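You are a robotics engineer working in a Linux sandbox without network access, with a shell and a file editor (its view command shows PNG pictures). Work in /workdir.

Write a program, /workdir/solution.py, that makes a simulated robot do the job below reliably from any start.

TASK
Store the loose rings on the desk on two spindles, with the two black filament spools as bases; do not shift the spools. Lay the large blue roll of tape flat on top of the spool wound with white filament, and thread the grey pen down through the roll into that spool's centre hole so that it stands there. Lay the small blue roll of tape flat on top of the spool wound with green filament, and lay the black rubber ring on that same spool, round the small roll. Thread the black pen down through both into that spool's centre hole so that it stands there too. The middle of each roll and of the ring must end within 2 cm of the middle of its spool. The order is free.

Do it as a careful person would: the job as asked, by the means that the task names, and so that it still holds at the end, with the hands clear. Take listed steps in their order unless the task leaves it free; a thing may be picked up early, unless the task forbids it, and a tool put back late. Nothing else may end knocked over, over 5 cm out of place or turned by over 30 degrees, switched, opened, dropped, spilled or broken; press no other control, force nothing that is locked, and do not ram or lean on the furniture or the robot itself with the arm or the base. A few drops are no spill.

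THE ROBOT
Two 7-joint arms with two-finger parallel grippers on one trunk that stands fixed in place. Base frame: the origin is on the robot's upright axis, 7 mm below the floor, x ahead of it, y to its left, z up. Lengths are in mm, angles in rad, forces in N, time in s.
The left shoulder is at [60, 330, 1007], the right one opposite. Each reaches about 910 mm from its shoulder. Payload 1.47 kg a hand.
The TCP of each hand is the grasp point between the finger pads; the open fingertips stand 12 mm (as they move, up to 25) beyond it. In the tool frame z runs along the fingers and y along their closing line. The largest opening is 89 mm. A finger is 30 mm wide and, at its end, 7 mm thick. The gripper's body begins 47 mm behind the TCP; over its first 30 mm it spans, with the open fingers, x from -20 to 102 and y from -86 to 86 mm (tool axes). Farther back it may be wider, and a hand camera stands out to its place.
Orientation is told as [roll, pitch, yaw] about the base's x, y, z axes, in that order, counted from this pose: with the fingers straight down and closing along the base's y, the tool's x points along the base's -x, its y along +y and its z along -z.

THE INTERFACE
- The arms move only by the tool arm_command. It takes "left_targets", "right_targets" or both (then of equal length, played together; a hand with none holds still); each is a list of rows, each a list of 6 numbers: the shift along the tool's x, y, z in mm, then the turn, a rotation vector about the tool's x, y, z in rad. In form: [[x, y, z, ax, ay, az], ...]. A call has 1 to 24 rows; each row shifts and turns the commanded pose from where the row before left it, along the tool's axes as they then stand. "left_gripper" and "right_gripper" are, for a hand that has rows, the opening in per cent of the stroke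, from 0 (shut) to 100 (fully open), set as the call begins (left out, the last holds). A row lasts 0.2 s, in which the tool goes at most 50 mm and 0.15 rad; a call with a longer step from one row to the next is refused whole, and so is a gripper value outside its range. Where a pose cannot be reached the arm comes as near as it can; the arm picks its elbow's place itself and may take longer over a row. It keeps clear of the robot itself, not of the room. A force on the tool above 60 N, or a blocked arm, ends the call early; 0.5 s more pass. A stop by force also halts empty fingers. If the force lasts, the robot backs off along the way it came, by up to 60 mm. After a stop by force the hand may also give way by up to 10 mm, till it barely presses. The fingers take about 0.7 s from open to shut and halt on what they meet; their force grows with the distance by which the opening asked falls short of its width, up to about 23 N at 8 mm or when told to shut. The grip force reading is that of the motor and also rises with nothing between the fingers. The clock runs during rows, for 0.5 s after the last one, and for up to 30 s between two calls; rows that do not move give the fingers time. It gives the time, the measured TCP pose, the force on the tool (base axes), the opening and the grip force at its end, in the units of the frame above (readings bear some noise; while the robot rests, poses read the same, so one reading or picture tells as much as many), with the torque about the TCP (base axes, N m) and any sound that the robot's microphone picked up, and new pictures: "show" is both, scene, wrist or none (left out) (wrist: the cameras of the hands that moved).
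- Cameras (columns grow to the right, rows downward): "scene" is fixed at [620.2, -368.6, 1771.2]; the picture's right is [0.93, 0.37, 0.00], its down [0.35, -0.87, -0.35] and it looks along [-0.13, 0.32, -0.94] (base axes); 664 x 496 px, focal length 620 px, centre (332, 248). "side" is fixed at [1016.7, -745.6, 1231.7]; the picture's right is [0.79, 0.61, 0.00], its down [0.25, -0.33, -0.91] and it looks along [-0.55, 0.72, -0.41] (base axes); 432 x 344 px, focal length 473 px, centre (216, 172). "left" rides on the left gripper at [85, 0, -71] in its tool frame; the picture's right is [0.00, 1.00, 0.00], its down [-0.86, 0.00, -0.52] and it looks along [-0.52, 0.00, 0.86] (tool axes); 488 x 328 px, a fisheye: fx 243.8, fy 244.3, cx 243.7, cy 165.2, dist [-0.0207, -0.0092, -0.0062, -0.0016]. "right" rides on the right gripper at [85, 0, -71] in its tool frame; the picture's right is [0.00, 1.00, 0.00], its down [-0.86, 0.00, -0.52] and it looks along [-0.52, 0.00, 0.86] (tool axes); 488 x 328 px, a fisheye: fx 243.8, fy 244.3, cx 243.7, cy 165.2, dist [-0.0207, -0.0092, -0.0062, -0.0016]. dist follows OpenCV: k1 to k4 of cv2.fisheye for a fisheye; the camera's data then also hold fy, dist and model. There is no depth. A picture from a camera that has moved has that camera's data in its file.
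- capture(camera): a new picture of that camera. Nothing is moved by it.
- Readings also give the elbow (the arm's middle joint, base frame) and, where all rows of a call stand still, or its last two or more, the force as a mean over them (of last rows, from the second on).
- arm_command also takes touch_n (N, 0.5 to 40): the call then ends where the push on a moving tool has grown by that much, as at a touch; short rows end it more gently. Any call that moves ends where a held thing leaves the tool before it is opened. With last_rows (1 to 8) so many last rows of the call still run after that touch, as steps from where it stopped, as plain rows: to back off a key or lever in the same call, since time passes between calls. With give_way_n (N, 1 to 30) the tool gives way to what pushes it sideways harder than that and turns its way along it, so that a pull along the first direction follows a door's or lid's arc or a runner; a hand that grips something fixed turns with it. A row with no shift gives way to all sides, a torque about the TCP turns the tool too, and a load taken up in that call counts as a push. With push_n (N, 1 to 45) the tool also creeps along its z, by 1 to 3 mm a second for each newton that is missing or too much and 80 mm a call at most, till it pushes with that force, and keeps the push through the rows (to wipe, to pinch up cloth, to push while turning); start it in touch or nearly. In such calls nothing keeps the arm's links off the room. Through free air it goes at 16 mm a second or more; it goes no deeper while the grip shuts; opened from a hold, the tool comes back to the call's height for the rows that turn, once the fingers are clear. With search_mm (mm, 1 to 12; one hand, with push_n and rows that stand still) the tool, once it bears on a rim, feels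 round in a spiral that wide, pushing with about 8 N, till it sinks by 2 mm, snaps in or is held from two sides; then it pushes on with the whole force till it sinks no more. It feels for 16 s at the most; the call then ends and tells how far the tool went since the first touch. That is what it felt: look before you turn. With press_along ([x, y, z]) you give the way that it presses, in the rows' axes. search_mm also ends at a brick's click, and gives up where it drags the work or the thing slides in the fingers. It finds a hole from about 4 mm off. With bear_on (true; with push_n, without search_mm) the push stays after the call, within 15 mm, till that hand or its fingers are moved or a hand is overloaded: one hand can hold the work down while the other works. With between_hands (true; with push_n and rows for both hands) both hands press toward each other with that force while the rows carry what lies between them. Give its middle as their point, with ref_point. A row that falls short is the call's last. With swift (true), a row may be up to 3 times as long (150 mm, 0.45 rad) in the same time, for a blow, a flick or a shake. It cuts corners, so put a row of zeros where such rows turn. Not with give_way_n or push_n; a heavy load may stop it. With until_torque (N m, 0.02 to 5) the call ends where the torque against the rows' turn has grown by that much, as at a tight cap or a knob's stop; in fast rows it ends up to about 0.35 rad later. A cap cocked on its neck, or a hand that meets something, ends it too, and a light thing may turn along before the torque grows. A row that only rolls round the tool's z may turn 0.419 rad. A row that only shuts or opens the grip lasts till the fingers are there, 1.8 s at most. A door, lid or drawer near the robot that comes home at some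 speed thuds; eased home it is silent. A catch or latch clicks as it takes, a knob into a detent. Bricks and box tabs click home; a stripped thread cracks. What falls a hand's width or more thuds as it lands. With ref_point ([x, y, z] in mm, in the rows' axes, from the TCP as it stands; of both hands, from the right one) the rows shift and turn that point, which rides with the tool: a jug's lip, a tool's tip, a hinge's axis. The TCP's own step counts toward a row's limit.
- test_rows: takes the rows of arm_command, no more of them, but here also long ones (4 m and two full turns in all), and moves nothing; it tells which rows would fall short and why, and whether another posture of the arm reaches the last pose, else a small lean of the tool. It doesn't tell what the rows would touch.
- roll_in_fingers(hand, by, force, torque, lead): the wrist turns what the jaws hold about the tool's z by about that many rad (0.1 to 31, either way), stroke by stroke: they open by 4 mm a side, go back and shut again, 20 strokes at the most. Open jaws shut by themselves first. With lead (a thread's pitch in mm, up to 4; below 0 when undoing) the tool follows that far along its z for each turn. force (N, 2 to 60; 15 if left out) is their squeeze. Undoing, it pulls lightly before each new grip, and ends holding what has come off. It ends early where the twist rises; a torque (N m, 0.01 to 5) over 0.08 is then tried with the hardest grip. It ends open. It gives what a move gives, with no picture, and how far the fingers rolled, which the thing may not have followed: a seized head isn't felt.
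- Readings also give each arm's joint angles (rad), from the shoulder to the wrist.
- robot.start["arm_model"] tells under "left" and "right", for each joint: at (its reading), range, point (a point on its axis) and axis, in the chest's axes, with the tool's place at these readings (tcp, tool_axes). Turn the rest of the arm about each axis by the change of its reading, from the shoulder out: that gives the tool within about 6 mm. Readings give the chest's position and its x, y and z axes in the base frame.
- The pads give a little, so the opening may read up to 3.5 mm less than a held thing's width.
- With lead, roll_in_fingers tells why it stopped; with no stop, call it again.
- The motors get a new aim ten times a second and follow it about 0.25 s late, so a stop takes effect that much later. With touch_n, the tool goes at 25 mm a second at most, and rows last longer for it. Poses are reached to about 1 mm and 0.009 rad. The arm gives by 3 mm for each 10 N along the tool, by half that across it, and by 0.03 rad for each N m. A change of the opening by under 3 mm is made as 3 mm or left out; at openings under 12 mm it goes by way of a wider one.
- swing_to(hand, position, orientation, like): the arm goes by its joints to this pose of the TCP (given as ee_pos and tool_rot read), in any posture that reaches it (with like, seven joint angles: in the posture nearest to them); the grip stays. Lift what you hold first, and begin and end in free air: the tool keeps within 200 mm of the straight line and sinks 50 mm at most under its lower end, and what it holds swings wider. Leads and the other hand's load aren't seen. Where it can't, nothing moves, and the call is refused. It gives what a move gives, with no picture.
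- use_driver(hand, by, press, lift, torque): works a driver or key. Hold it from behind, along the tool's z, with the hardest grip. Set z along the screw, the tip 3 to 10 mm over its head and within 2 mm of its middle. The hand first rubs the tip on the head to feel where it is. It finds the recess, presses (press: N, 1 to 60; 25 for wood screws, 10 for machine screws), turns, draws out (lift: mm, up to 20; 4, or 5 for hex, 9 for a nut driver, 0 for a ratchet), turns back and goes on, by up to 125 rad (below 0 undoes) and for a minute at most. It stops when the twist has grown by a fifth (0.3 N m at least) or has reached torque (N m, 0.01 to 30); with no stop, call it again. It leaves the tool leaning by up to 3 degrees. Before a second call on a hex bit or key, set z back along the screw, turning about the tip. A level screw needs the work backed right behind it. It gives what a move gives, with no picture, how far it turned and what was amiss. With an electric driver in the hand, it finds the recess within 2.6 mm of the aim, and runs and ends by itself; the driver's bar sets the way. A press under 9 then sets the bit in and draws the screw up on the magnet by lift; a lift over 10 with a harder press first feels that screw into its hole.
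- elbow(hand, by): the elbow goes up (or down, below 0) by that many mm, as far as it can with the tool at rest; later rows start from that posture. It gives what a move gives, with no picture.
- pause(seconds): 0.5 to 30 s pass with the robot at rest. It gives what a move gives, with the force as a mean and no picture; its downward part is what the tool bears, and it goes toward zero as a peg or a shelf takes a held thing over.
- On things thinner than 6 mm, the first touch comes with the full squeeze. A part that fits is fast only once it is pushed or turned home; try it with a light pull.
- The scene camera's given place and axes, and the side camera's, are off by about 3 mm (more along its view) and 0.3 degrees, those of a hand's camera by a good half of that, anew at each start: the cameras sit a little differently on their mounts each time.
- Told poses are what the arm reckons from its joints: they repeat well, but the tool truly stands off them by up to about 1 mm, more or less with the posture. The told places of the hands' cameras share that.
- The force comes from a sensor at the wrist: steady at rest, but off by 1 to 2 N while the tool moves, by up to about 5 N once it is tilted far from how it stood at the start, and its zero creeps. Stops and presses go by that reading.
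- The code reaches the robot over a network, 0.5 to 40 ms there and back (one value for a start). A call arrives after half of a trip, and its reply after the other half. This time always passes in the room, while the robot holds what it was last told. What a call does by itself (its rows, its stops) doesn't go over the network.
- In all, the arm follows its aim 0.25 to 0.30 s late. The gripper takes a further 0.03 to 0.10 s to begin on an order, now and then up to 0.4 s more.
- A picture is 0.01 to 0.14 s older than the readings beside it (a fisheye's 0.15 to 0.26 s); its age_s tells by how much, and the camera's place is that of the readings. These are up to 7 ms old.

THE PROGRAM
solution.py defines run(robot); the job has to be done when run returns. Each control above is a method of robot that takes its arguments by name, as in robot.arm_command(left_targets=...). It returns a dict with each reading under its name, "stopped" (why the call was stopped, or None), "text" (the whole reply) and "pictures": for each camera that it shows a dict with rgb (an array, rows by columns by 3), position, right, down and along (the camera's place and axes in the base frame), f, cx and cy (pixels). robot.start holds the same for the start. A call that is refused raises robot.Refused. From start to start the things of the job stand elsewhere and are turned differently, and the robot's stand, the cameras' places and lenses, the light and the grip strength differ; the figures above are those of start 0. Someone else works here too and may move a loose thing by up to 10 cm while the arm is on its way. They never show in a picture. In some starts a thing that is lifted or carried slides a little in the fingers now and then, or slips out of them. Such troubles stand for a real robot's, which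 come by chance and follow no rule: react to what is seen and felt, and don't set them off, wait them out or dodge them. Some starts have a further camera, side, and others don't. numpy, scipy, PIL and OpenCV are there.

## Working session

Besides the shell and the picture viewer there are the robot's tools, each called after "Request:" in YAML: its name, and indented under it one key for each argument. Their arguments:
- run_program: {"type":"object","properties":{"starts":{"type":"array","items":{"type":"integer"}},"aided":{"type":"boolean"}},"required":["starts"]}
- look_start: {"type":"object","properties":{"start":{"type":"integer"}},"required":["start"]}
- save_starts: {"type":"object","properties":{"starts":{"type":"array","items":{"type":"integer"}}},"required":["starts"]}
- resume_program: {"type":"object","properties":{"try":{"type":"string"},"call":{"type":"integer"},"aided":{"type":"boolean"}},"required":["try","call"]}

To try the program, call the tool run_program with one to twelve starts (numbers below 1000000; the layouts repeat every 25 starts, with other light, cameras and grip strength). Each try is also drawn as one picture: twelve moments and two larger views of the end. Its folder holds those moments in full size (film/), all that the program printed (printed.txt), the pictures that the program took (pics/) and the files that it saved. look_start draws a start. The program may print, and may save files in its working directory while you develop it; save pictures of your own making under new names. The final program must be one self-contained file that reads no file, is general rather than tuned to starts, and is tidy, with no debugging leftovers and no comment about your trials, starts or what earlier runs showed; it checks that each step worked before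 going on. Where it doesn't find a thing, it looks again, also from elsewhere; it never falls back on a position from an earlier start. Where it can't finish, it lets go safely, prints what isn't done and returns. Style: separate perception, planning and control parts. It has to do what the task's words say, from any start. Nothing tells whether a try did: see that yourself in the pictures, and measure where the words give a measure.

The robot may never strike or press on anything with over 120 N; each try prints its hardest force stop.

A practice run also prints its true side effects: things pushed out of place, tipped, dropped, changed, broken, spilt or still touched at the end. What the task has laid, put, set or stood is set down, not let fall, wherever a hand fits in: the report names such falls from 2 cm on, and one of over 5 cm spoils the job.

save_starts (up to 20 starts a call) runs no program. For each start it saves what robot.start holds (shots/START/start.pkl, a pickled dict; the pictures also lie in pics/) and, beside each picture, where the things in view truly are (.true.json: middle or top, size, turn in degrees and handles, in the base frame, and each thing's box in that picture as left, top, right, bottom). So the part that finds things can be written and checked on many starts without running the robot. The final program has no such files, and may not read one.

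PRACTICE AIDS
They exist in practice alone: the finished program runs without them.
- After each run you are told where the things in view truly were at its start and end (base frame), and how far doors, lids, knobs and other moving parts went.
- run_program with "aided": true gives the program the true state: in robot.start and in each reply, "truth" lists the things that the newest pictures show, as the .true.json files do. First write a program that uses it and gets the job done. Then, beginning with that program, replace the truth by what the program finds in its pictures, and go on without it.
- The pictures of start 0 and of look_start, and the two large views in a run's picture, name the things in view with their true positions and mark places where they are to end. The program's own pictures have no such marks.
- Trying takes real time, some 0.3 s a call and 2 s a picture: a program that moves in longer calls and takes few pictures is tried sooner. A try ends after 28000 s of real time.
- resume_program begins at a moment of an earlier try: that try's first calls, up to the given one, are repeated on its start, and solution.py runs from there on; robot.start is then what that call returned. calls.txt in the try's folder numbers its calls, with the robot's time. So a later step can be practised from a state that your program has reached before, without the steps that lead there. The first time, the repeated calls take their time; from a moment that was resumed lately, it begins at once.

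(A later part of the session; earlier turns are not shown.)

View /tmp/m.png

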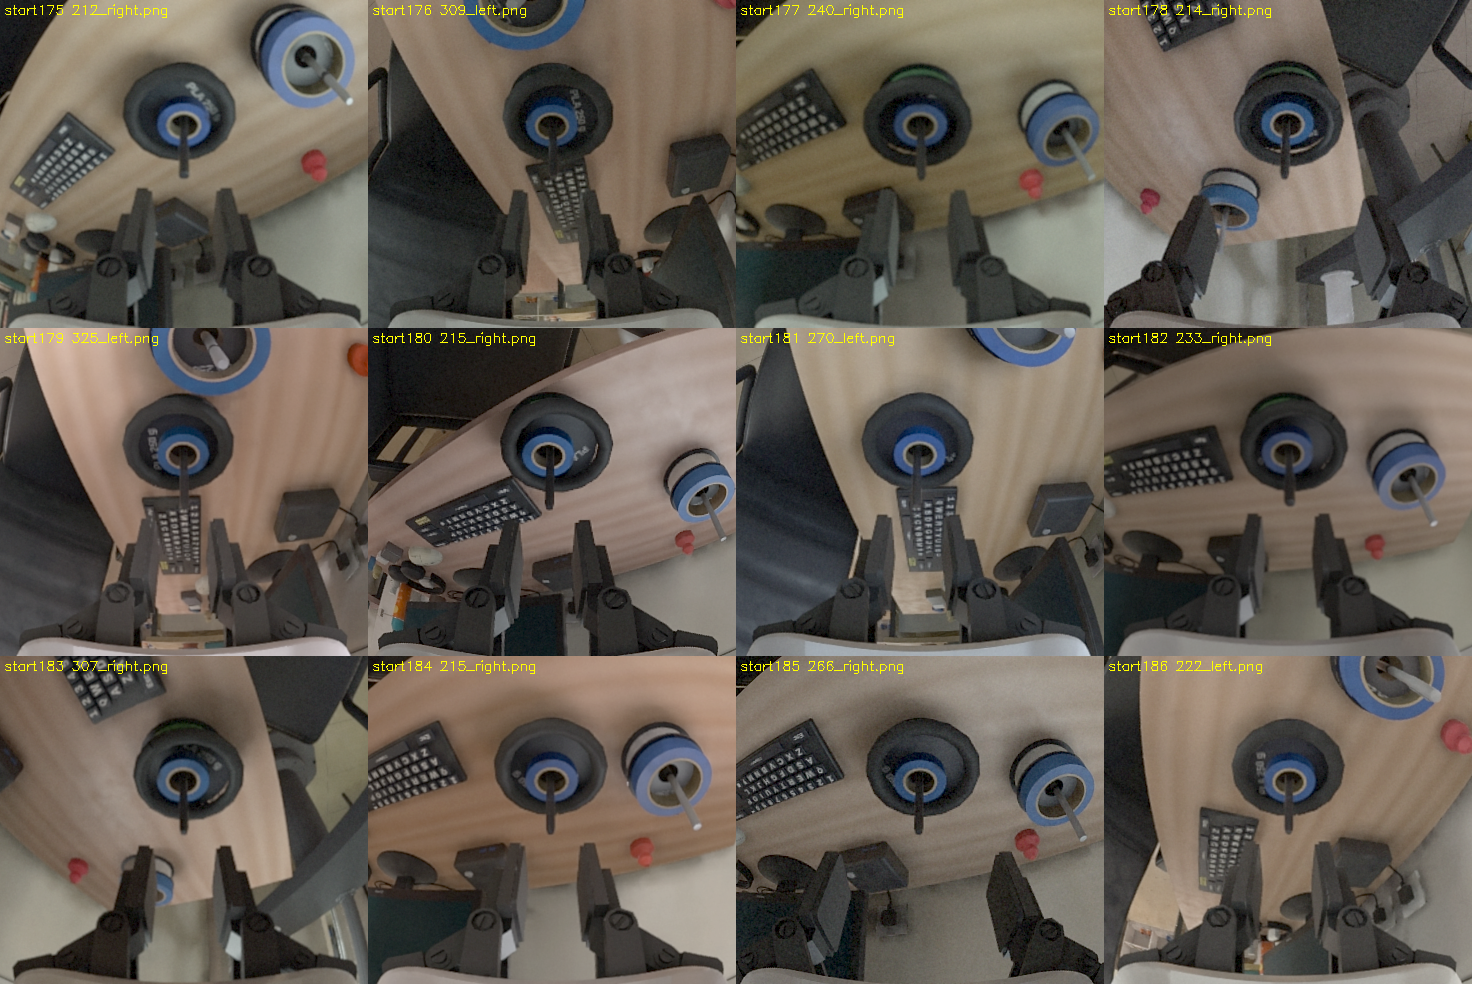

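```bash
cd /workdir && cp solution.py dev/final_v3.py && rm -rf dev/src_v3 && cp -r src dev/src_v3 && cmp solution.py runs/049_start175/solution.py
```

```text
(no output)
```

Request:
run_program:
  starts: [212,213,214,215,216,217,218,219,220,221,222,223]

```text
start 212: the program ran to its end; ended at 284 s after 183 calls; force stops 0; side effects: none; picture: runs/050_start212/film.png
truly, at the start (base frame, mm): masking tape middle [737.0, 252.0, 750.0], turned 12.0 degrees; filament spool middle [654.0, 59.0, 757.0], turned 34.0 degrees; pen middle [419.0, 39.0, 742.0], turned -103.0 degrees; insulating tape middle [552.0, 199.0, 747.0], turned 82.0 degrees; filament spool middle [665.0, -230.0, 757.0], turned 138.0 degrees; ball stand middle [813.0, -42.0, 747.0], turned 34.0 degrees; pen middle [531.0, -86.0, 742.0], turned 2.0 degrees; keyboard esc key middle [744.0, -296.0, 752.0], slid to -0.0 (shut 0.0, open 3.0); keyboard letter z key middle [767.0, -292.0, 752.0], slid to -0.0 (shut 0.0, open 3.0); keyboard letter a key middle [777.0, -273.0, 752.0], slid to -0.0 (shut 0.0, open 3.0); keyboard letter q key middle [788.0, -256.0, 752.0], slid to -0.0 (shut 0.0, open 3.0); keyboard one key middle [798.0, -237.0, 752.0], slid to -0.0 (shut 0.0, open 3.0); keyboard letter x key middle [780.0, -306.0, 752.0], slid to -0.0 (shut 0.0, open 3.0); keyboard letter s key middle [790.0, -288.0, 752.0], slid to -0.0 (shut 0.0, open 3.0); keyboard letter w key middle [801.0, -271.0, 752.0], slid to -0.0 (shut 0.0, open 3.0); keyboard two key middle [810.0, -252.0, 752.0], slid to -0.0 (shut 0.0, open 3.0)
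truly, at the end (base frame, mm): masking tape middle [653.0, 60.0, 790.0], turned -9.0 degrees; filament spool middle [653.0, 59.0, 757.0], turned 34.0 degrees; pen middle [654.0, 61.0, 807.0], turned -90.0 degrees; insulating tape middle [665.0, -230.0, 787.0], turned 37.0 degrees; filament spool middle [665.0, -230.0, 757.0], turned 138.0 degrees; ball stand middle [658.0, -226.0, 787.0], turned -92.0 degrees; pen middle [664.0, -231.0, 807.0], turned 100.0 degrees; flannel shirt middle [418.0, 672.0, 1437.0], turned -46.0 degrees
truly, parts that move: keyboard esc key slides from 0 (shut) to 3 (open) mm: -0 at the start, -0 to -0 on the way, -0 at the end; keyboard letter z key slides from 0 (shut) to 3 (open) mm: -0 at the start, -0 to -0 on the way, -0 at the end; keyboard letter a key slides from 0 (shut) to 3 (open) mm: -0 at the start, -0 to -0 on the way, -0 at the end; keyboard letter q key slides from 0 (shut) to 3 (open) mm: -0 at the start, -0 to -0 on the way, -0 at the end; keyboard one key slides from 0 (shut) to 3 (open) mm: -0 at the start, -0 to -0 on the way, -0 at the end; keyboard letter x key slides from 0 (shut) to 3 (open) mm: -0 at the start, -0 to -0 on the way, -0 at the end; keyboard letter s key slides from 0 (shut) to 3 (open) mm: -0 at the start, -0 to -0 on the way, -0 at the end; keyboard letter w key slides from 0 (shut) to 3 (open) mm: -0 at the start, -0 to -0 on the way, -0 at the end

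start 213: the program ran to its end; ended at 266 s after 179 calls; force stops 0; side effects: none; picture: runs/050_start213/film.png
truly, at the start (base frame, mm): masking tape middle [634.0, 30.0, 756.0], turned -92.0 degrees; filament spool middle [513.0, -133.0, 763.0], turned 137.0 degrees; pen middle [519.0, 77.0, 748.0], turned -151.0 degrees; insulating tape middle [375.0, -76.0, 753.0], turned -32.0 degrees; filament spool middle [644.0, -322.0, 763.0], turned 87.0 degrees; ball stand middle [792.0, -194.0, 753.0], turned 52.0 degrees; pen middle [447.0, -243.0, 748.0], turned -78.0 degrees; rubber stress toy middle [787.0, -6.0, 769.0], turned -49.0 degrees; keyboard esc key middle [710.0, -430.0, 758.0], slid to -0.0 (shut 0.0, open 3.0); keyboard letter z key middle [734.0, -427.0, 758.0], slid to -0.0 (shut 0.0, open 3.0); keyboard letter a key middle [744.0, -409.0, 758.0], slid to -0.0 (shut 0.0, open 3.0)
truly, at the end (base frame, mm): masking tape middle [513.0, -130.0, 796.0], turned -107.0 degrees; filament spool middle [513.0, -133.0, 763.0], turned 137.0 degrees; pen middle [512.0, -133.0, 813.0], turned 80.0 degrees; insulating tape middle [644.0, -321.0, 793.0], turned -66.0 degrees; filament spool middle [644.0, -322.0, 763.0], turned 87.0 degrees; ball stand middle [639.0, -328.0, 793.0], turned 58.0 degrees; pen middle [643.0, -320.0, 813.0], turned -120.0 degrees; flannel shirt middle [427.0, 552.0, 1443.0], turned -49.0 degrees
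truly, parts that move: keyboard esc key slides from 0 (shut) to 3 (open) mm: -0 at the start, -0 to -0 on the way, -0 at the end; keyboard letter z key slides from 0 (shut) to 3 (open) mm: -0 at the start, -0 to -0 on the way, -0 at the end; keyboard letter a key slides from 0 (shut) to 3 (open) mm: -0 at the start, -0 to -0 on the way, -0 at the end; keyboard one key slides from 0 (shut) to 3 (open) mm: -0 at the start, -0 to -0 on the way, -0 at the end; keyboard letter q key slides from 0 (shut) to 3 (open) mm: -0 at the start, -0 to -0 on the way, -0 at the end; keyboard two key slides from 0 (shut) to 3 (open) mm: -0 at the start, -0 to -0 on the way, -0 at the end; keyboard letter s key slides from 0 (shut) to 3 (open) mm: -0 at the start, -0 to -0 on the way, -0 at the end; keyboard letter x key slides from 0 (shut) to 3 (open) mm: -0 at the start, -0 to -0 on the way, -0 at the end

start 214: the program ran to its end; ended at 281 s after 184 calls; force stops 0; side effects: none; picture: runs/050_start214/film.png
truly, at the start (base frame, mm): masking tape middle [678.0, 235.0, 751.0], turned -24.0 degrees; filament spool middle [488.0, 155.0, 759.0], turned -25.0 degrees; pen middle [379.0, -26.0, 743.0], turned -135.0 degrees; insulating tape middle [368.0, 55.0, 748.0], turned 65.0 degrees; filament spool middle [573.0, -111.0, 759.0], turned -96.0 degrees; ball stand middle [809.0, 4.0, 749.0], turned -146.0 degrees; pen middle [469.0, -227.0, 743.0], turned -58.0 degrees; rubber stress toy middle [728.0, 121.0, 765.0], turned -43.0 degrees; keyboard esc key middle [694.0, -309.0, 754.0], slid to -0.0 (shut 0.0, open 3.0); keyboard letter a key middle [726.0, -284.0, 754.0], slid to -0.0 (shut 0.0, open 3.0); keyboard letter z key middle [717.0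, -303.0, 754.0], slid to -0.0 (shut 0.0, open 3.0); keyboard letter q key middle [736.0, -267.0, 754.0], slid to -0.0 (shut 0.0, open 3.0); keyboard one key middle [744.0, -247.0, 754.0], slid to -0.0 (shut 0.0, open 3.0)
truly, at the end (base frame, mm): masking tape middle [487.0, 153.0, 791.0], turned -39.0 degrees; filament spool middle [488.0, 155.0, 759.0], turned -25.0 degrees; pen middle [486.0, 155.0, 809.0], turned -50.0 degrees; insulating tape middle [572.0, -110.0, 788.0], turned 40.0 degrees; filament spool middle [573.0, -111.0, 759.0], turned -96.0 degrees; ball stand middle [577.0, -116.0, 789.0], turned -69.0 degrees; pen middle [572.0, -109.0, 809.0], turned 118.0 degrees; flannel shirt middle [315.0, 640.0, 1438.0], turned -43.0 degrees
truly, parts that move: keyboard esc key slides from 0 (shut) to 3 (open) mm: -0 at the start, -0 to -0 on the way, -0 at the end; keyboard letter a key slides from 0 (shut) to 3 (open) mm: -0 at the start, -0 to -0 on the way, -0 at the end; keyboard letter z key slides from 0 (shut) to 3 (open) mm: -0 at the start, -0 to -0 on the way, -0 at the end; keyboard letter q key slides from 0 (shut) to 3 (open) mm: -0 at the start, -0 to -0 on the way, -0 at the end; keyboard one key slides from 0 (shut) to 3 (open) mm: -0 at the start, -0 to -0 on the way, -0 at the end; keyboard two key slides from 0 (shut) to 3 (open) mm: -0 at the start, -0 to -0 on the way, -0 at the end; keyboard letter w key slides from 0 (shut) to 3 (open) mm: -0 at the start, -0 to -0 on the way, -0 at the end; keyboard letter s key slides from 0 (shut) to 3 (open) mm: -0 at the start, -0 to -0 on the way, -0 at the end

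start 215: the program ran to its end; ended at 287 s after 186 calls; force stops 0; side effects: none; picture: runs/050_start215/film.png
truly, at the start (base frame, mm): masking tape middle [715.0, 155.0, 743.0], turned 32.0 degrees; filament spool middle [563.0, -44.0, 750.0], turned 126.0 degrees; pen middle [378.0, -30.0, 735.0], turned -37.0 degrees; insulating tape middle [524.0, 141.0, 740.0], turned 22.0 degrees; filament spool middle [676.0, -236.0, 750.0], turned -152.0 degrees; ball stand middle [829.0, -80.0, 740.0], turned 46.0 degrees; pen middle [464.0, -199.0, 735.0], turned -33.0 degrees
truly, at the end (base frame, mm): masking tape middle [563.0, -42.0, 783.0], turned 12.0 degrees; filament spool middle [563.0, -44.0, 750.0], turned 126.0 degrees; pen middle [562.0, -42.0, 800.0], turned 140.0 degrees; insulating tape middle [676.0, -237.0, 780.0], turned -18.0 degrees; filament spool middle [676.0, -236.0, 750.0], turned -152.0 degrees; ball stand middle [667.0, -232.0, 780.0], turned -69.0 degrees; pen middle [688.0, -247.0, 796.0], turned 147.0 degrees; flannel shirt middle [437.0, 626.0, 1430.0], turned -49.0 degrees
truly, parts that move: keyboard one key slides from 0 (shut) to 3 (open) mm: -0 at the start, -0 to -0 on the way, -0 at the end; keyboard letter q key slides from 0 (shut) to 3 (open) mm: -0 at the start, -0 to -0 on the way, -0 at the end; keyboard esc key slides from 0 (shut) to 3 (open) mm: -0 at the start, -0 to -0 on the way, -0 at the end; keyboard letter a key slides from 0 (shut) to 3 (open) mm: -0 at the start, -0 to -0 on the way, -0 at the end; keyboard letter z key slides from 0 (shut) to 3 (open) mm: -0 at the start, -0 to -0 on the way, -0 at the end; keyboard two key slides from 0 (shut) to 3 (open) mm: -0 at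 the start, -0 to -0 on the way, -0 at the end; keyboard letter w key slides from 0 (shut) to 3 (open) mm: -0 at the start, -0 to -0 on the way, -0 at the end; keyboard letter s key slides from 0 (shut) to 3 (open) mm: -0 at the start, -0 to -0 on the way, -0 at the end

start 216: the program ran to its end; ended at 361 s after 235 calls; force stops 0; side effects: none; picture: runs/050_start216/film.png
truly, at the start (base frame, mm): masking tape middle [692.0, 153.0, 758.0], turned 39.0 degrees; filament spool middle [596.0, -75.0, 765.0], turned 134.0 degrees; pen middle [464.0, 19.0, 750.0], turned 13.0 degrees; insulating tape middle [559.0, 115.0, 755.0], turned -32.0 degrees; filament spool middle [669.0, -209.0, 765.0], turned -127.0 degrees; ball stand middle [894.0, -40.0, 755.0], turned 39.0 degrees; pen middle [558.0, -284.0, 750.0], turned -61.0 degrees; flannel shirt middle [411.0, 604.0, 1445.0], turned -46.0 degrees; checked shirt middle [214.0, 817.0, 1424.0], turned -46.0 degrees
truly, at the end (base frame, mm): masking tape middle [594.0, -76.0, 798.0], turned 24.0 degrees; filament spool middle [596.0, -75.0, 765.0], turned 134.0 degrees; pen middle [597.0, -76.0, 815.0], turned 164.0 degrees; insulating tape middle [667.0, -209.0, 795.0], turned -68.0 degrees; filament spool middle [669.0, -209.0, 765.0], turned -127.0 degrees; ball stand middle [660.0, -210.0, 795.0], turned 17.0 degrees; pen middle [666.0, -208.0, 815.0], turned -33.0 degrees; flannel shirt middle [411.0, 604.0, 1445.0], turned -46.0 degrees
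truly, parts that move: keyboard esc key slides from 0 (shut) to 3 (open) mm: -0 at the start, -0 to -0 on the way, -0 at the end; keyboard one key slides from 0 (shut) to 3 (open) mm: -0 at the start, -0 to -0 on the way, -0 at the end; keyboard letter q key slides from 0 (shut) to 3 (open) mm: -0 at the start, -0 to -0 on the way, -0 at the end; keyboard letter a key slides from 0 (shut) to 3 (open) mm: -0 at the start, -0 to -0 on the way, -0 at the end; keyboard letter z key slides from 0 (shut) to 3 (open) mm: -0 at the start, -0 to -0 on the way, -0 at the end; keyboard two key slides from 0 (shut) to 3 (open) mm: -0 at the start, -0 to -0 on the way, -0 at the end; keyboard letter w key slides from 0 (shut) to 3 (open) mm: -0 at the start, -0 to -0 on the way, -0 at the end; keyboard letter s key slides from 0 (shut) to 3 (open) mm: -0 at the start, -0 to -0 on the way, -0 at the end
Setback: the grey pen slipped.

start 217: the program ran to its end; ended at 267 s after 181 calls; force stops 0; side effects: none; picture: runs/050_start217/film.png
truly, at the start (base frame, mm): masking tape middle [413.0, 609.0, 757.0], turned 13.0 degrees; filament spool middle [535.0, 419.0, 765.0], turned -7.0 degrees; pen middle [454.0, 288.0, 749.0], turned -149.0 degrees; insulating tape middle [344.0, 376.0, 754.0], turned 106.0 degrees; filament spool middle [685.0, 175.0, 765.0], turned 158.0 degrees; ball stand middle [743.0, 569.0, 755.0], turned 12.0 degrees; pen middle [445.0, 170.0, 749.0], turned -161.0 degrees; rubber stress toy middle [596.0, 568.0, 771.0], turned -7.0 degrees
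truly, at the end (base frame, mm): masking tape middle [536.0, 418.0, 797.0], turned -12.0 degrees; filament spool middle [535.0, 419.0, 765.0], turned -7.0 degrees; pen middle [536.0, 420.0, 815.0], turned -59.0 degrees; insulating tape middle [684.0, 174.0, 794.0], turned 85.0 degrees; filament spool middle [685.0, 175.0, 765.0], turned 158.0 degrees; ball stand middle [679.0, 169.0, 795.0], turned -23.0 degrees; pen middle [684.0, 176.0, 815.0], turned -84.0 degrees; flannel shirt middle [-44.0, 741.0, 1444.0], turned -7.0 degrees
truly, parts that move: keyboard esc key slides from 0 (shut) to 3 (open) mm: -0 at the start, -0 to -0 on the way, -0 at the end; keyboard letter a key slides from 0 (shut) to 3 (open) mm: -0 at the start, -0 to -0 on the way, -0 at the end; keyboard letter z key slides from 0 (shut) to 3 (open) mm: -0 at the start, -0 to -0 on the way, -0 at the end; keyboard letter q key slides from 0 (shut) to 3 (open) mm: -0 at the start, -0 to -0 on the way, -0 at the end; keyboard one key slides from 0 (shut) to 3 (open) mm: -0 at the start, -0 to -0 on the way, -0 at the end; keyboard letter s key slides from 0 (shut) to 3 (open) mm: -0 at the start, -0 to -0 on the way, -0 at the end; keyboard letter w key slides from 0 (shut) to 3 (open) mm: -0 at the start, -0 to -0 on the way, -0 at the end; keyboard letter x key slides from 0 (shut) to 3 (open) mm: -0 at the start, -0 to -0 on the way, -0 at the end

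start 218: the program ran to its end; ended at 2620 s after 1690 calls; force stops 0; side effects: none; picture: runs/050_start218/film.png
truly, at the start (base frame, mm): masking tape middle [638.0, 309.0, 751.0], turned 57.0 degrees; filament spool middle [620.0, 54.0, 758.0], turned 54.0 degrees; pen middle [395.0, -16.0, 743.0], turned 81.0 degrees; insulating tape middle [497.0, 194.0, 748.0], turned -38.0 degrees; filament spool middle [668.0, -167.0, 758.0], turned -40.0 degrees; ball stand middle [862.0, 82.0, 748.0], turned -48.0 degrees; pen middle [496.0, -162.0, 743.0], turned -18.0 degrees; keyboard esc key middle [730.0, -271.0, 753.0], slid to -0.0 (shut 0.0, open 3.0); keyboard letter z key middle [754.0, -266.0, 753.0], slid to -0.0 (shut 0.0, open 3.0); keyboard letter a key middle [763.0, -247.0, 753.0], slid to -0.0 (shut 0.0, open 3.0); keyboard letter x key middle [767.0, -280.0, 753.0], slid to -0.0 (shut 0.0, open 3.0); keyboard letter q key middle [773.0, -229.0, 753.0], slid to -0.0 (shut 0.0, open 3.0); keyboard letter s key middle [776.0, -261.0, 753.0], slid to -0.0 (shut 0.0, open 3.0); keyboard letter c key middle [780.0, -294.0, 753.0], slid to -0.0 (shut 0.0, open 3.0); keyboard letter w key middle [786.0, -243.0, 753.0], slid to -0.0 (shut 0.0, open 3.0); keyboard one key middle [782.0, -210.0, 753.0], slid to -0.0 (shut 0.0, open 3.0)
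truly, at the end (base frame, mm): masking tape middle [621.0, 62.0, 791.0], turned 29.0 degrees; filament spool middle [620.0, 54.0, 758.0], turned 54.0 degrees; pen middle [621.0, 60.0, 808.0], turned 137.0 degrees; insulating tape middle [667.0, -166.0, 788.0], turned -70.0 degrees; filament spool middle [668.0, -167.0, 758.0], turned -40.0 degrees; ball stand middle [862.0, 82.0, 748.0], turned -48.0 degrees; pen middle [664.0, -162.0, 808.0], turned -171.0 degrees; flannel shirt middle [366.0, 684.0, 1438.0], turned -44.0 degrees
truly, parts that move: keyboard esc key slides from 0 (shut) to 3 (open) mm: -0 at the start, -0 to -0 on the way, -0 at the end; keyboard letter z key slides from 0 (shut) to 3 (open) mm: -0 at the start, -0 to -0 on the way, -0 at the end; keyboard letter a key slides from 0 (shut) to 3 (open) mm: -0 at the start, -0 to -0 on the way, -0 at the end; keyboard letter x key slides from 0 (shut) to 3 (open) mm: -0 at the start, -0 to -0 on the way, -0 at the end; keyboard letter q key slides from 0 (shut) to 3 (open) mm: -0 at the start, -0 to -0 on the way, -0 at the end; keyboard letter s key slides from 0 (shut) to 3 (open) mm: -0 at the start, -0 to -0 on the way, -0 at the end; keyboard letter c key slides from 0 (shut) to 3 (open) mm: -0 at the start, -0 to -0 on the way, -0 at the end; keyboard letter w key slides from 0 (shut) to 3 (open) mm: -0 at the start, -0 to -0 on the way, -0 at the end
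Setback: the rubber ring could not be gripped.
Setback: the rubber ring could not be gripped.
Setback: the rubber ring could not be gripped.
Setback: the rubber ring could not be gripped.
Setback: the rubber ring could not be gripped.
Setback: the rubber ring could not be gripped.
Setback: the rubber ring could not be gripped.
Setback: the rubber ring could not be gripped.
Setback: the rubber ring could not be gripped.
Setback: the large roll did not go down to its place.
Setback: the black pen could not be gripped.
Setback: the black pen could not be gripped.
Setback: the grey pen could not be gripped.
Setback: the grey pen could not be gripped.
Setback: the grey pen slipped.
Setback: the grey pen could not be gripped.
Setback: the grey pen could not be gripped.
Not done: the rubber ring is not on the green spool.

start 219: the program ran to its end; ended at 270 s after 181 calls; force stops 0; side effects: none; picture: runs/050_start219/film.png
truly, at the start (base frame, mm): masking tape middle [470.0, 639.0, 761.0], turned -40.0 degrees; filament spool middle [536.0, 399.0, 768.0], turned -5.0 degrees; pen middle [305.0, 280.0, 753.0], turned 77.0 degrees; insulating tape middle [425.0, 475.0, 758.0], turned 103.0 degrees; filament spool middle [689.0, 310.0, 768.0], turned 31.0 degrees; ball stand middle [718.0, 522.0, 758.0], turned -5.0 degrees; pen middle [504.0, 194.0, 753.0], turned -176.0 degrees; rubber stress toy middle [590.0, 595.0, 774.0], turned -5.0 degrees
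truly, at the end (base frame, mm): masking tape middle [537.0, 398.0, 801.0], turned -67.0 degrees; filament spool middle [536.0, 399.0, 768.0], turned -5.0 degrees; pen middle [536.0, 399.0, 819.0], turned -57.0 degrees; insulating tape middle [689.0, 310.0, 798.0], turned 78.0 degrees; filament spool middle [689.0, 310.0, 768.0], turned 31.0 degrees; ball stand middle [683.0, 304.0, 798.0], turned -15.0 degrees; pen middle [686.0, 311.0, 819.0], turned 44.0 degrees; flannel shirt middle [-54.0, 754.0, 1448.0], turned -6.0 degrees
truly, parts that move: keyboard one key slides from 0 (shut) to 3 (open) mm: -0 at the start, -0 to -0 on the way, -0 at the end; keyboard letter q key slides from 0 (shut) to 3 (open) mm: -0 at the start, -0 to -0 on the way, -0 at the end; keyboard letter a key slides from 0 (shut) to 3 (open) mm: -0 at the start, -0 to -0 on the way, -0 at the end; keyboard esc key slides from 0 (shut) to 3 (open) mm: -0 at the start, -0 to -0 on the way, -0 at the end; keyboard space key slides from 0 (shut) to 3 (open) mm: -0 at the start, -0 to -0 on the way, -0 at the end; keyboard two key slides from 0 (shut) to 3 (open) mm: -0 at the start, -0 to -0 on the way, -0 at the end; keyboard letter z key slides from 0 (shut) to 3 (open) mm: -0 at the start, -0 to -0 on the way, -0 at the end; keyboard letter w key slides from 0 (shut) to 3 (open) mm: -0 at the start, -0 to -0 on the way, -0 at the end

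start 220: the program ran to its end; ended at 276 s after 183 calls; force stops 0; side effects: none; picture: runs/050_start220/film.png
truly, at the start (base frame, mm): masking tape middle [554.0, 207.0, 760.0], turned -145.0 degrees; filament spool middle [566.0, 3.0, 768.0], turned -47.0 degrees; pen middle [483.0, 123.0, 752.0], turned 117.0 degrees; insulating tape middle [450.0, -56.0, 757.0], turned 23.0 degrees; filament spool middle [622.0, -160.0, 768.0], turned 25.0 degrees; ball stand middle [794.0, -49.0, 758.0], turned -47.0 degrees; pen middle [547.0, -293.0, 752.0], turned -17.0 degrees; keyboard esc key middle [685.0, -336.0, 763.0], slid to -0.0 (shut 0.0, open 3.0); keyboard letter z key middle [708.0, -332.0, 763.0], slid to -0.0 (shut 0.0, open 3.0); keyboard letter a key middle [718.0, -314.0, 763.0], slid to -0.0 (shut 0.0, open 3.0); keyboard letter x key middle [721.0, -347.0, 763.0], slid to -0.0 (shut 0.0, open 3.0); keyboard letter q key middle [729.0, -297.0, 763.0], slid to -0.0 (shut 0.0, open 3.0); keyboard letter s key middle [731.0, -329.0, 763.0], slid to -0.0 (shut 0.0, open 3.0); keyboard one key middle [739.0, -278.0, 763.0], slid to -0.0 (shut 0.0, open 3.0); keyboard letter w key middle [742.0, -312.0, 763.0], slid to -0.0 (shut 0.0, open 3.0); keyboard letter c key middle [734.0, -362.0, 763.0], slid to -0.0 (shut 0.0, open 3.0)
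truly, at the end (base frame, mm): masking tape middle [568.0, 2.0, 800.0], turned -165.0 degrees; filament spool middle [566.0, 3.0, 768.0], turned -47.0 degrees; pen middle [567.0, 2.0, 818.0], turned 165.0 degrees; insulating tape middle [623.0, -159.0, 797.0], turned 1.0 degrees; filament spool middle [623.0, -159.0, 768.0], turned 24.0 degrees; ball stand middle [617.0, -164.0, 798.0], turned -88.0 degrees; pen middle [623.0, -160.0, 818.0], turned -150.0 degrees; flannel shirt middle [364.0, 634.0, 1447.0], turned -47.0 degrees
truly, parts that move: keyboard esc key slides from 0 (shut) to 3 (open) mm: -0 at the start, -0 to -0 on the way, -0 at the end; keyboard letter z key slides from 0 (shut) to 3 (open) mm: -0 at the start, -0 to -0 on the way, -0 at the end; keyboard letter a key slides from 0 (shut) to 3 (open) mm: -0 at the start, -0 to -0 on the way, -0 at the end; keyboard letter x key slides from 0 (shut) to 3 (open) mm: -0 at the start, -0 to -0 on the way, -0 at the end; keyboard letter q key slides from 0 (shut) to 3 (open) mm: -0 at the start, -0 to -0 on the way, -0 at the end; keyboard letter s key slides from 0 (shut) to 3 (open) mm: -0 at the start, -0 to -0 on the way, -0 at the end; keyboard one key slides from 0 (shut) to 3 (open) mm: -0 at the start, -0 to -0 on the way, -0 at the end; keyboard letter w key slides from 0 (shut) to 3 (open) mm: -0 at the start, -0 to -0 on the way, -0 at the end

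start 221: the program ran to its end; ended at 293 s after 196 calls; force stops 0; side effects: none; picture: runs/050_start221/film.png
truly, at the start (base frame, mm): masking tape middle [718.0, 205.0, 744.0], turned -42.0 degrees; filament spool middle [654.0, 36.0, 752.0], turned -127.0 degrees; pen middle [402.0, 48.0, 736.0], turned -127.0 degrees; insulating tape middle [552.0, 94.0, 741.0], turned 139.0 degrees; filament spool middle [693.0, -140.0, 752.0], turned 43.0 degrees; ball stand middle [837.0, -11.0, 742.0], turned -42.0 degrees; pen middle [540.0, -203.0, 736.0], turned 157.0 degrees
truly, at the end (base frame, mm): masking tape middle [653.0, 36.0, 784.0], turned -58.0 degrees; filament spool middle [654.0, 36.0, 752.0], turned -127.0 degrees; pen middle [654.0, 35.0, 802.0], turned 38.0 degrees; insulating tape middle [692.0, -139.0, 781.0], turned 119.0 degrees; filament spool middle [693.0, -140.0, 752.0], turned 43.0 degrees; ball stand middle [697.0, -135.0, 782.0], turned -137.0 degrees; pen middle [693.0, -139.0, 802.0], turned 177.0 degrees
truly, parts that move: keyboard one key slides from 0 (shut) to 3 (open) mm: -0 at the start, -0 to -0 on the way, -0 at the end; keyboard letter q key slides from 0 (shut) to 3 (open) mm: -0 at the start, -0 to -0 on the way, -0 at the end; keyboard esc key slides from 0 (shut) to 3 (open) mm: -0 at the start, -0 to -0 on the way, -0 at the end; keyboard letter a key slides from 0 (shut) to 3 (open) mm: -0 at the start, -0 to -0 on the way, -0 at the end; keyboard letter z key slides from 0 (shut) to 3 (open) mm: -0 at the start, -0 to -0 on the way, -0 at the end; keyboard two key slides from 0 (shut) to 3 (open) mm: -0 at the start, -0 to -0 on the way, -0 at the end; keyboard letter w key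 slides from 0 (shut) to 3 (open) mm: -0 at the start, -0 to -0 on the way, -0 at the end; keyboard space key slides from 0 (shut) to 3 (open) mm: -0 at the start, -0 to -0 on the way, -0 at the end

start 222: the program ran to its end; ended at 302 s after 199 calls; force stops 0; side effects: none; picture: runs/050_start222/film.png
truly, at the start (base frame, mm): masking tape middle [564.0, 364.0, 745.0], turned -38.0 degrees; filament spool middle [549.0, 68.0, 753.0], turned -58.0 degrees; pen middle [322.0, 1.0, 737.0], turned -46.0 degrees; insulating tape middle [381.0, 121.0, 742.0], turned -51.0 degrees; filament spool middle [638.0, -150.0, 753.0], turned -115.0 degrees; ball stand middle [815.0, 104.0, 743.0], turned -38.0 degrees; pen middle [441.0, -113.0, 737.0], turned 21.0 degrees; keyboard esc key middle [713.0, -242.0, 748.0], slid to -0.0 (shut 0.0, open 3.0); keyboard letter z key middle [736.0, -235.0, 748.0], slid to -0.0 (shut 0.0, open 3.0); keyboard letter a key middle [743.0, -215.0, 748.0], slid to -0.0 (shut 0.0, open 3.0); keyboard letter x key middle [750.0, -248.0, 748.0], slid to -0.0 (shut 0.0, open 3.0); keyboard letter q key middle [751.0, -197.0, 748.0], slid to -0.0 (shut 0.0, open 3.0); keyboard letter s key middle [757.0, -228.0, 748.0], slid to -0.0 (shut 0.0, open 3.0); keyboard one key middle [758.0, -177.0, 748.0], slid to -0.0 (shut 0.0, open 3.0); keyboard letter w key middle [766.0, -210.0, 748.0], slid to -0.0 (shut 0.0, open 3.0); keyboard letter c key middle [765.0, -261.0, 748.0], slid to -0.0 (shut 0.0, open 3.0)
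truly, at the end (base frame, mm): masking tape middle [548.0, 66.0, 785.0], turned -67.0 degrees; filament spool middle [549.0, 68.0, 753.0], turned -58.0 degrees; pen middle [552.0, 67.0, 803.0], turned -49.0 degrees; insulating tape middle [638.0, -150.0, 782.0], turned -92.0 degrees; filament spool middle [638.0, -150.0, 753.0], turned -115.0 degrees; ball stand middle [633.0, -141.0, 783.0], turned -102.0 degrees; pen middle [637.0, -149.0, 803.0], turned 49.0 degrees; flannel shirt middle [256.0, 671.0, 1432.0], turned -38.0 degrees
truly, parts that move: keyboard esc key slides from 0 (shut) to 3 (open) mm: -0 at the start, -0 to -0 on the way, -0 at the end; keyboard letter z key slides from 0 (shut) to 3 (open) mm: -0 at the start, -0 to -0 on the way, -0 at the end; keyboard letter a key slides from 0 (shut) to 3 (open) mm: -0 at the start, -0 to -0 on the way, -0 at the end; keyboard letter x key slides from 0 (shut) to 3 (open) mm: -0 at the start, -0 to -0 on the way, -0 at the end; keyboard letter q key slides from 0 (shut) to 3 (open) mm: -0 at the start, -0 to -0 on the way, -0 at the end; keyboard letter s key slides from 0 (shut) to 3 (open) mm: -0 at the start, -0 to -0 on the way, -0 at the end; keyboard one key slides from 0 (shut) to 3 (open) mm: -0 at the start, -0 to -0 on the way, -0 at the end; keyboard letter w key slides from 0 (shut) to 3 (open) mm: -0 at the start, -0 to -0 on the way, -0 at the end

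start 223: the program ran to its end; ended at 285 s after 184 calls; force stops 0; side effects: none; picture: runs/050_start223/film.png
truly, at the start (base frame, mm): masking tape middle [652.0, 164.0, 748.0], turned -136.0 degrees; filament spool middle [617.0, -43.0, 755.0], turned 172.0 degrees; pen middle [401.0, -70.0, 740.0], turned -164.0 degrees; insulating tape middle [566.0, 91.0, 745.0], turned -61.0 degrees; filament spool middle [681.0, -224.0, 755.0], turned 19.0 degrees; ball stand middle [816.0, -105.0, 745.0], turned -49.0 degrees; pen middle [389.0, -194.0, 740.0], turned -53.0 degrees; keyboard esc key middle [695.0, -388.0, 750.0], slid to -0.0 (shut 0.0, open 3.0); keyboard letter z key middle [719.0, -385.0, 750.0], slid to -0.0 (shut 0.0, open 3.0); keyboard letter a key middle [729.0, -367.0, 750.0], slid to -0.0 (shut 0.0, open 3.0); keyboard letter x key middle [731.0, -401.0, 750.0], slid to -0.0 (shut 0.0, open 3.0); keyboard letter q key middle [741.0, -350.0, 750.0], slid to -0.0 (shut 0.0, open 3.0); keyboard letter s key middle [741.0, -382.0, 750.0], slid to -0.0 (shut 0.0, open 3.0); keyboard letter c key middle [743.0, -416.0, 750.0], slid to -0.0 (shut 0.0, open 3.0); keyboard one key middle [751.0, -332.0, 750.0], slid to -0.0 (shut 0.0, open 3.0); keyboard letter w key middle [753.0, -366.0, 750.0], slid to -0.0 (shut 0.0, open 3.0)
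truly, at the end (base frame, mm): masking tape middle [617.0, -42.0, 788.0], turned -156.0 degrees; filament spool middle [617.0, -43.0, 755.0], turned 172.0 degrees; pen middle [618.0, -42.0, 805.0], turned -40.0 degrees; insulating tape middle [682.0, -224.0, 785.0], turned -95.0 degrees; filament spool middle [682.0, -224.0, 755.0], turned 19.0 degrees; ball stand middle [678.0, -229.0, 785.0], turned 31.0 degrees; pen middle [685.0, -226.0, 805.0], turned 153.0 degrees; flannel shirt middle [414.0, 594.0, 1435.0], turned -49.0 degrees
truly, parts that move: keyboard esc key slides from 0 (shut) to 3 (open) mm: -0 at the start, -0 to -0 on the way, -0 at the end; keyboard letter z key slides from 0 (shut) to 3 (open) mm: -0 at the start, -0 to -0 on the way, -0 at the end; keyboard letter a key slides from 0 (shut) to 3 (open) mm: -0 at the start, -0 to -0 on the way, -0 at the end; keyboard letter x key slides from 0 (shut) to 3 (open) mm: -0 at the start, -0 to -0 on the way, -0 at the end; keyboard letter q key slides from 0 (shut) to 3 (open) mm: -0 at the start, -0 to -0 on the way, -0 at the end; keyboard letter s key slides from 0 (shut) to 3 (open) mm: -0 at the start, -0 to -0 on the way, -0 at the end; keyboard letter c key slides from 0 (shut) to 3 (open) mm: -0 at the start, -0 to -0 on the way, -0 at the end; keyboard one key slides from 0 (shut) to 3 (open) mm: -0 at the start, -0 to -0 on the way, -0 at the end
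```

```bash
cd /workdir && sed -n 1,110p runs/050_start218/calls.txt | cut -c1-170
```

```text
1 4.4 s swing_to
2 7.2 s swing_to
3 7.2 s capture
4 14.1 s swing_to
5 15.1 s pause
6 15.1 s capture
7 16.3 s swing_to
8 17.3 s pause
9 17.3 s capture
10 20.0 s swing_to
11 21.1 s arm_command
12 22.2 s pause
13 22.2 s capture
14 24.2 s arm_command
15 25.2 s pause
16 25.3 s capture
17 27.1 s arm_command
18 29.1 s arm_command
19 30.1 s pause
20 30.1 s capture
21 32.1 s arm_command
22 33.0 s arm_command
23 34.7 s arm_command
24 35.7 s pause
25 35.8 s capture
26 37.2 s arm_command
27 41.1 s arm_command
28 42.1 s pause
29 42.1 s capture
30 43.5 s arm_command
31 45.4 s arm_command
32 46.5 s arm_command
33 48.5 s pause
34 49.6 s arm_command
35 52.2 s arm_command
36 53.2 s pause
37 53.2 s capture
38 56.0 s swing_to
39 58.7 s swing_to
40 60.1 s arm_command
41 61.1 s pause
42 61.1 s capture
43 63.1 s arm_command
44 64.1 s pause
45 64.1 s capture
46 66.0 s arm_command
47 67.2 s arm_command
48 69.7 s arm_command
49 70.9 s swing_to
50 71.8 s arm_command
51 72.8 s pause
52 72.8 s capture
53 74.8 s arm_command
54 75.8 s pause
55 75.8 s capture
56 77.8 s arm_command
57 79.0 s arm_command
58 81.5 s arm_command
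59 82.7 s swing_to
60 83.6 s arm_command
61 84.6 s pause
62 84.7 s capture
63 86.6 s arm_command
64 87.6 s pause
65 87.6 s capture
66 89.7 s arm_command
67 90.8 s arm_command
68 93.3 s arm_command
69 94.5 s swing_to
70 95.4 s arm_command
71 96.4 s pause
72 96.4 s capture
73 98.4 s arm_command
74 99.4 s pause
75 99.4 s capture
76 101.5 s arm_command
77 102.7 s arm_command
78 105.2 s arm_command
79 108.1 s swing_to
80 109.0 s arm_command
81 110.0 s pause
82 110.0 s capture
83 112.0 s arm_command
84 113.0 s pause
85 113.0 s capture
86 115.1 s arm_command
87 116.2 s arm_command
88 118.7 s arm_command
89 120.5 s swing_to
90 121.4 s arm_command
91 122.4 s pause
92 122.4 s capture
93 124.4 s arm_command
94 125.4 s pause
95 125.4 s capture
96 127.5 s arm_command
97 128.6 s arm_command
98 131.3 s arm_command
99 133.5 s swing_to
100 134.9 s swing_to
101 134.9 s capture
102 137.7 s swing_to
103 138.7 s pause
104 138.8 s capture
105 140.7 s swing_to
106 141.8 s pause
107 141.8 s capture
108 147.3 s swing_to
109 148.3 s pause
110 148.3 s capture
```

```bash
cd /workdir && cat src/3_control.py
```

```text
# ======================================================================================
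# Control
# ======================================================================================

ROWS_PER_CALL = 24
STILL_ROW = [0.0] * 6


class Arm:
    """Moves one arm and keeps its latest readings and its commanded pose."""

    def __init__(self, robot, hand):
        self.robot, self.hand, self.camera = robot, hand, HandCamera()
        self.kinematics = Kinematics(robot.start["arm_model"][hand], np.array(robot.start["chest position"]))
        self._read(robot.start)
        self.aim = self.pose
        self.held = None
        self.trail = []

    def _read(self, reply):
        rotation = Rotation.from_euler("xyz", reply[f"{self.hand}_tool_rot"]).as_matrix() @ FINGERS_DOWN
        self.pose = make_pose(rotation, reply[f"{self.hand}_ee_pos"])
        self.posture = np.array(reply[f"{self.hand}_joint angles"])
        self.opening = reply[f"{self.hand}_width"]
        self.is_gripping = reply[f"{self.hand}_finger_force"] > 1.5
        return reply["stopped"]

    def _command(self, rows, **options):
        try:
            return self._read(self.robot.arm_command(**{f"{self.hand}_targets": rows}, **options))
        except self.robot.Refused as refusal:
            raise Setback(f"the {self.hand} arm refused a move: {refusal}") from refusal

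    def _play(self, poses, **options):
        """Sends the tool through poses, a row each. Tells why it stopped early, if it did."""
        for first in range(0, len(poses), ROWS_PER_CALL):
            part = [self.aim, *poses[first:first + ROWS_PER_CALL]]
            stopped = self._command([np.concatenate(pose_step(a, b)).tolist() for a, b in zip(part, part[1:])],
                                    **options)
            self.aim = part[-1]
            if stopped:
                passed = np.concatenate([part[:1], *(straight_line(a, b, 0.2, 0.002) for a, b in zip(part, part[1:]))])
                nearest = passed[np.linalg.norm(passed[:, :3, 3] - self.pose[:3, 3], axis=1).argmin()]
                self.aim = self.pose if "measured one" in stopped else nearest
                return stopped
            shift, spin = pose_step(self.pose, self.aim)
            if np.linalg.norm(shift) > 6.0 or np.linalg.norm(spin) > 0.05:
                self.aim = self.pose
                return "it fell short"
        return None

    def _check_hold(self, stopped):
        if self.held and (not self.is_gripping or "left the tool" in (stopped or "")):
            raise Slip(f"the {self.held.name} slipped")

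    def glide(self, *waypoints, stride=28.0, twist=0.13):
        """Moves through free air: the TCP, or the foot of what is held, goes on straight lines."""
        pivot = self.held.foot if self.held else TCP
        stops = [self.aim, *waypoints]
        stopped = self._play(np.concatenate([straight_line(a, b, stride, twist, pivot, eased=True)
                                             for a, b in zip(stops, waypoints)]))
        self._check_hold(stopped)
        if stopped:
            raise Setback(f"the {self.hand} arm did not get through: {stopped}")

    def carry(self, way):
        """Glides through poses and remembers them as the way back."""
        for pose in way:
            self.glide(pose)
            self.trail.append(pose)

    def feel(self, goal, stride, force):
        """Moves towards a pose until it meets something. Tells whether it did."""
        stopped = self._play(straight_line(self.aim, goal, stride, 0.03), touch_n=force)
        self._check_hold(stopped)
        return stopped is not None

    def rest(self, seconds):
        self._check_hold(self._read(self.robot.pause(seconds=seconds)))

    def picture(self):
        """The hand camera's view once the arm has come to rest."""
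        self.rest(0.5)
        return self.camera.view(self.robot.capture(camera=self.hand)["pictures"][self.hand], self.pose, self.opening)

    def swing(self, posture, splits=2):
        """Moves by the joints; a swing that is refused as too wide is made in halves."""
        pose = self.kinematics.pose(posture)
        orientation = Rotation.from_matrix(pose[:3, :3] @ FINGERS_DOWN).as_euler("xyz")
        try:
            stopped = self._read(self.robot.swing_to(hand=self.hand, position=pose[:3, 3].tolist(),
                                                     orientation=orientation.tolist(), like=posture.tolist()))
        except self.robot.Refused as refusal:
            if not splits:
                raise Setback(f"the {self.hand} arm cannot swing there: {refusal}") from refusal
            self.swing((self.posture + posture) / 2, splits - 1)
            self.swing(posture, splits - 1)
            return
        self.aim = self.pose if stopped else pose
        if stopped:
            raise Setback(f"the {self.hand} arm did not get through: {stopped}")

    def set_opening(self, opening):
        """Opens or shuts the fingers and waits until they rest."""
        for _ in range(3):
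            before = self.opening
            self._command([STILL_ROW] * 2, **{f"{self.hand}_gripper": min(100.0, 100 * opening / FULL_OPENING)})
            if abs(self.opening - opening) < 1.5 or abs(self.opening - before) < 0.5:
                return
```

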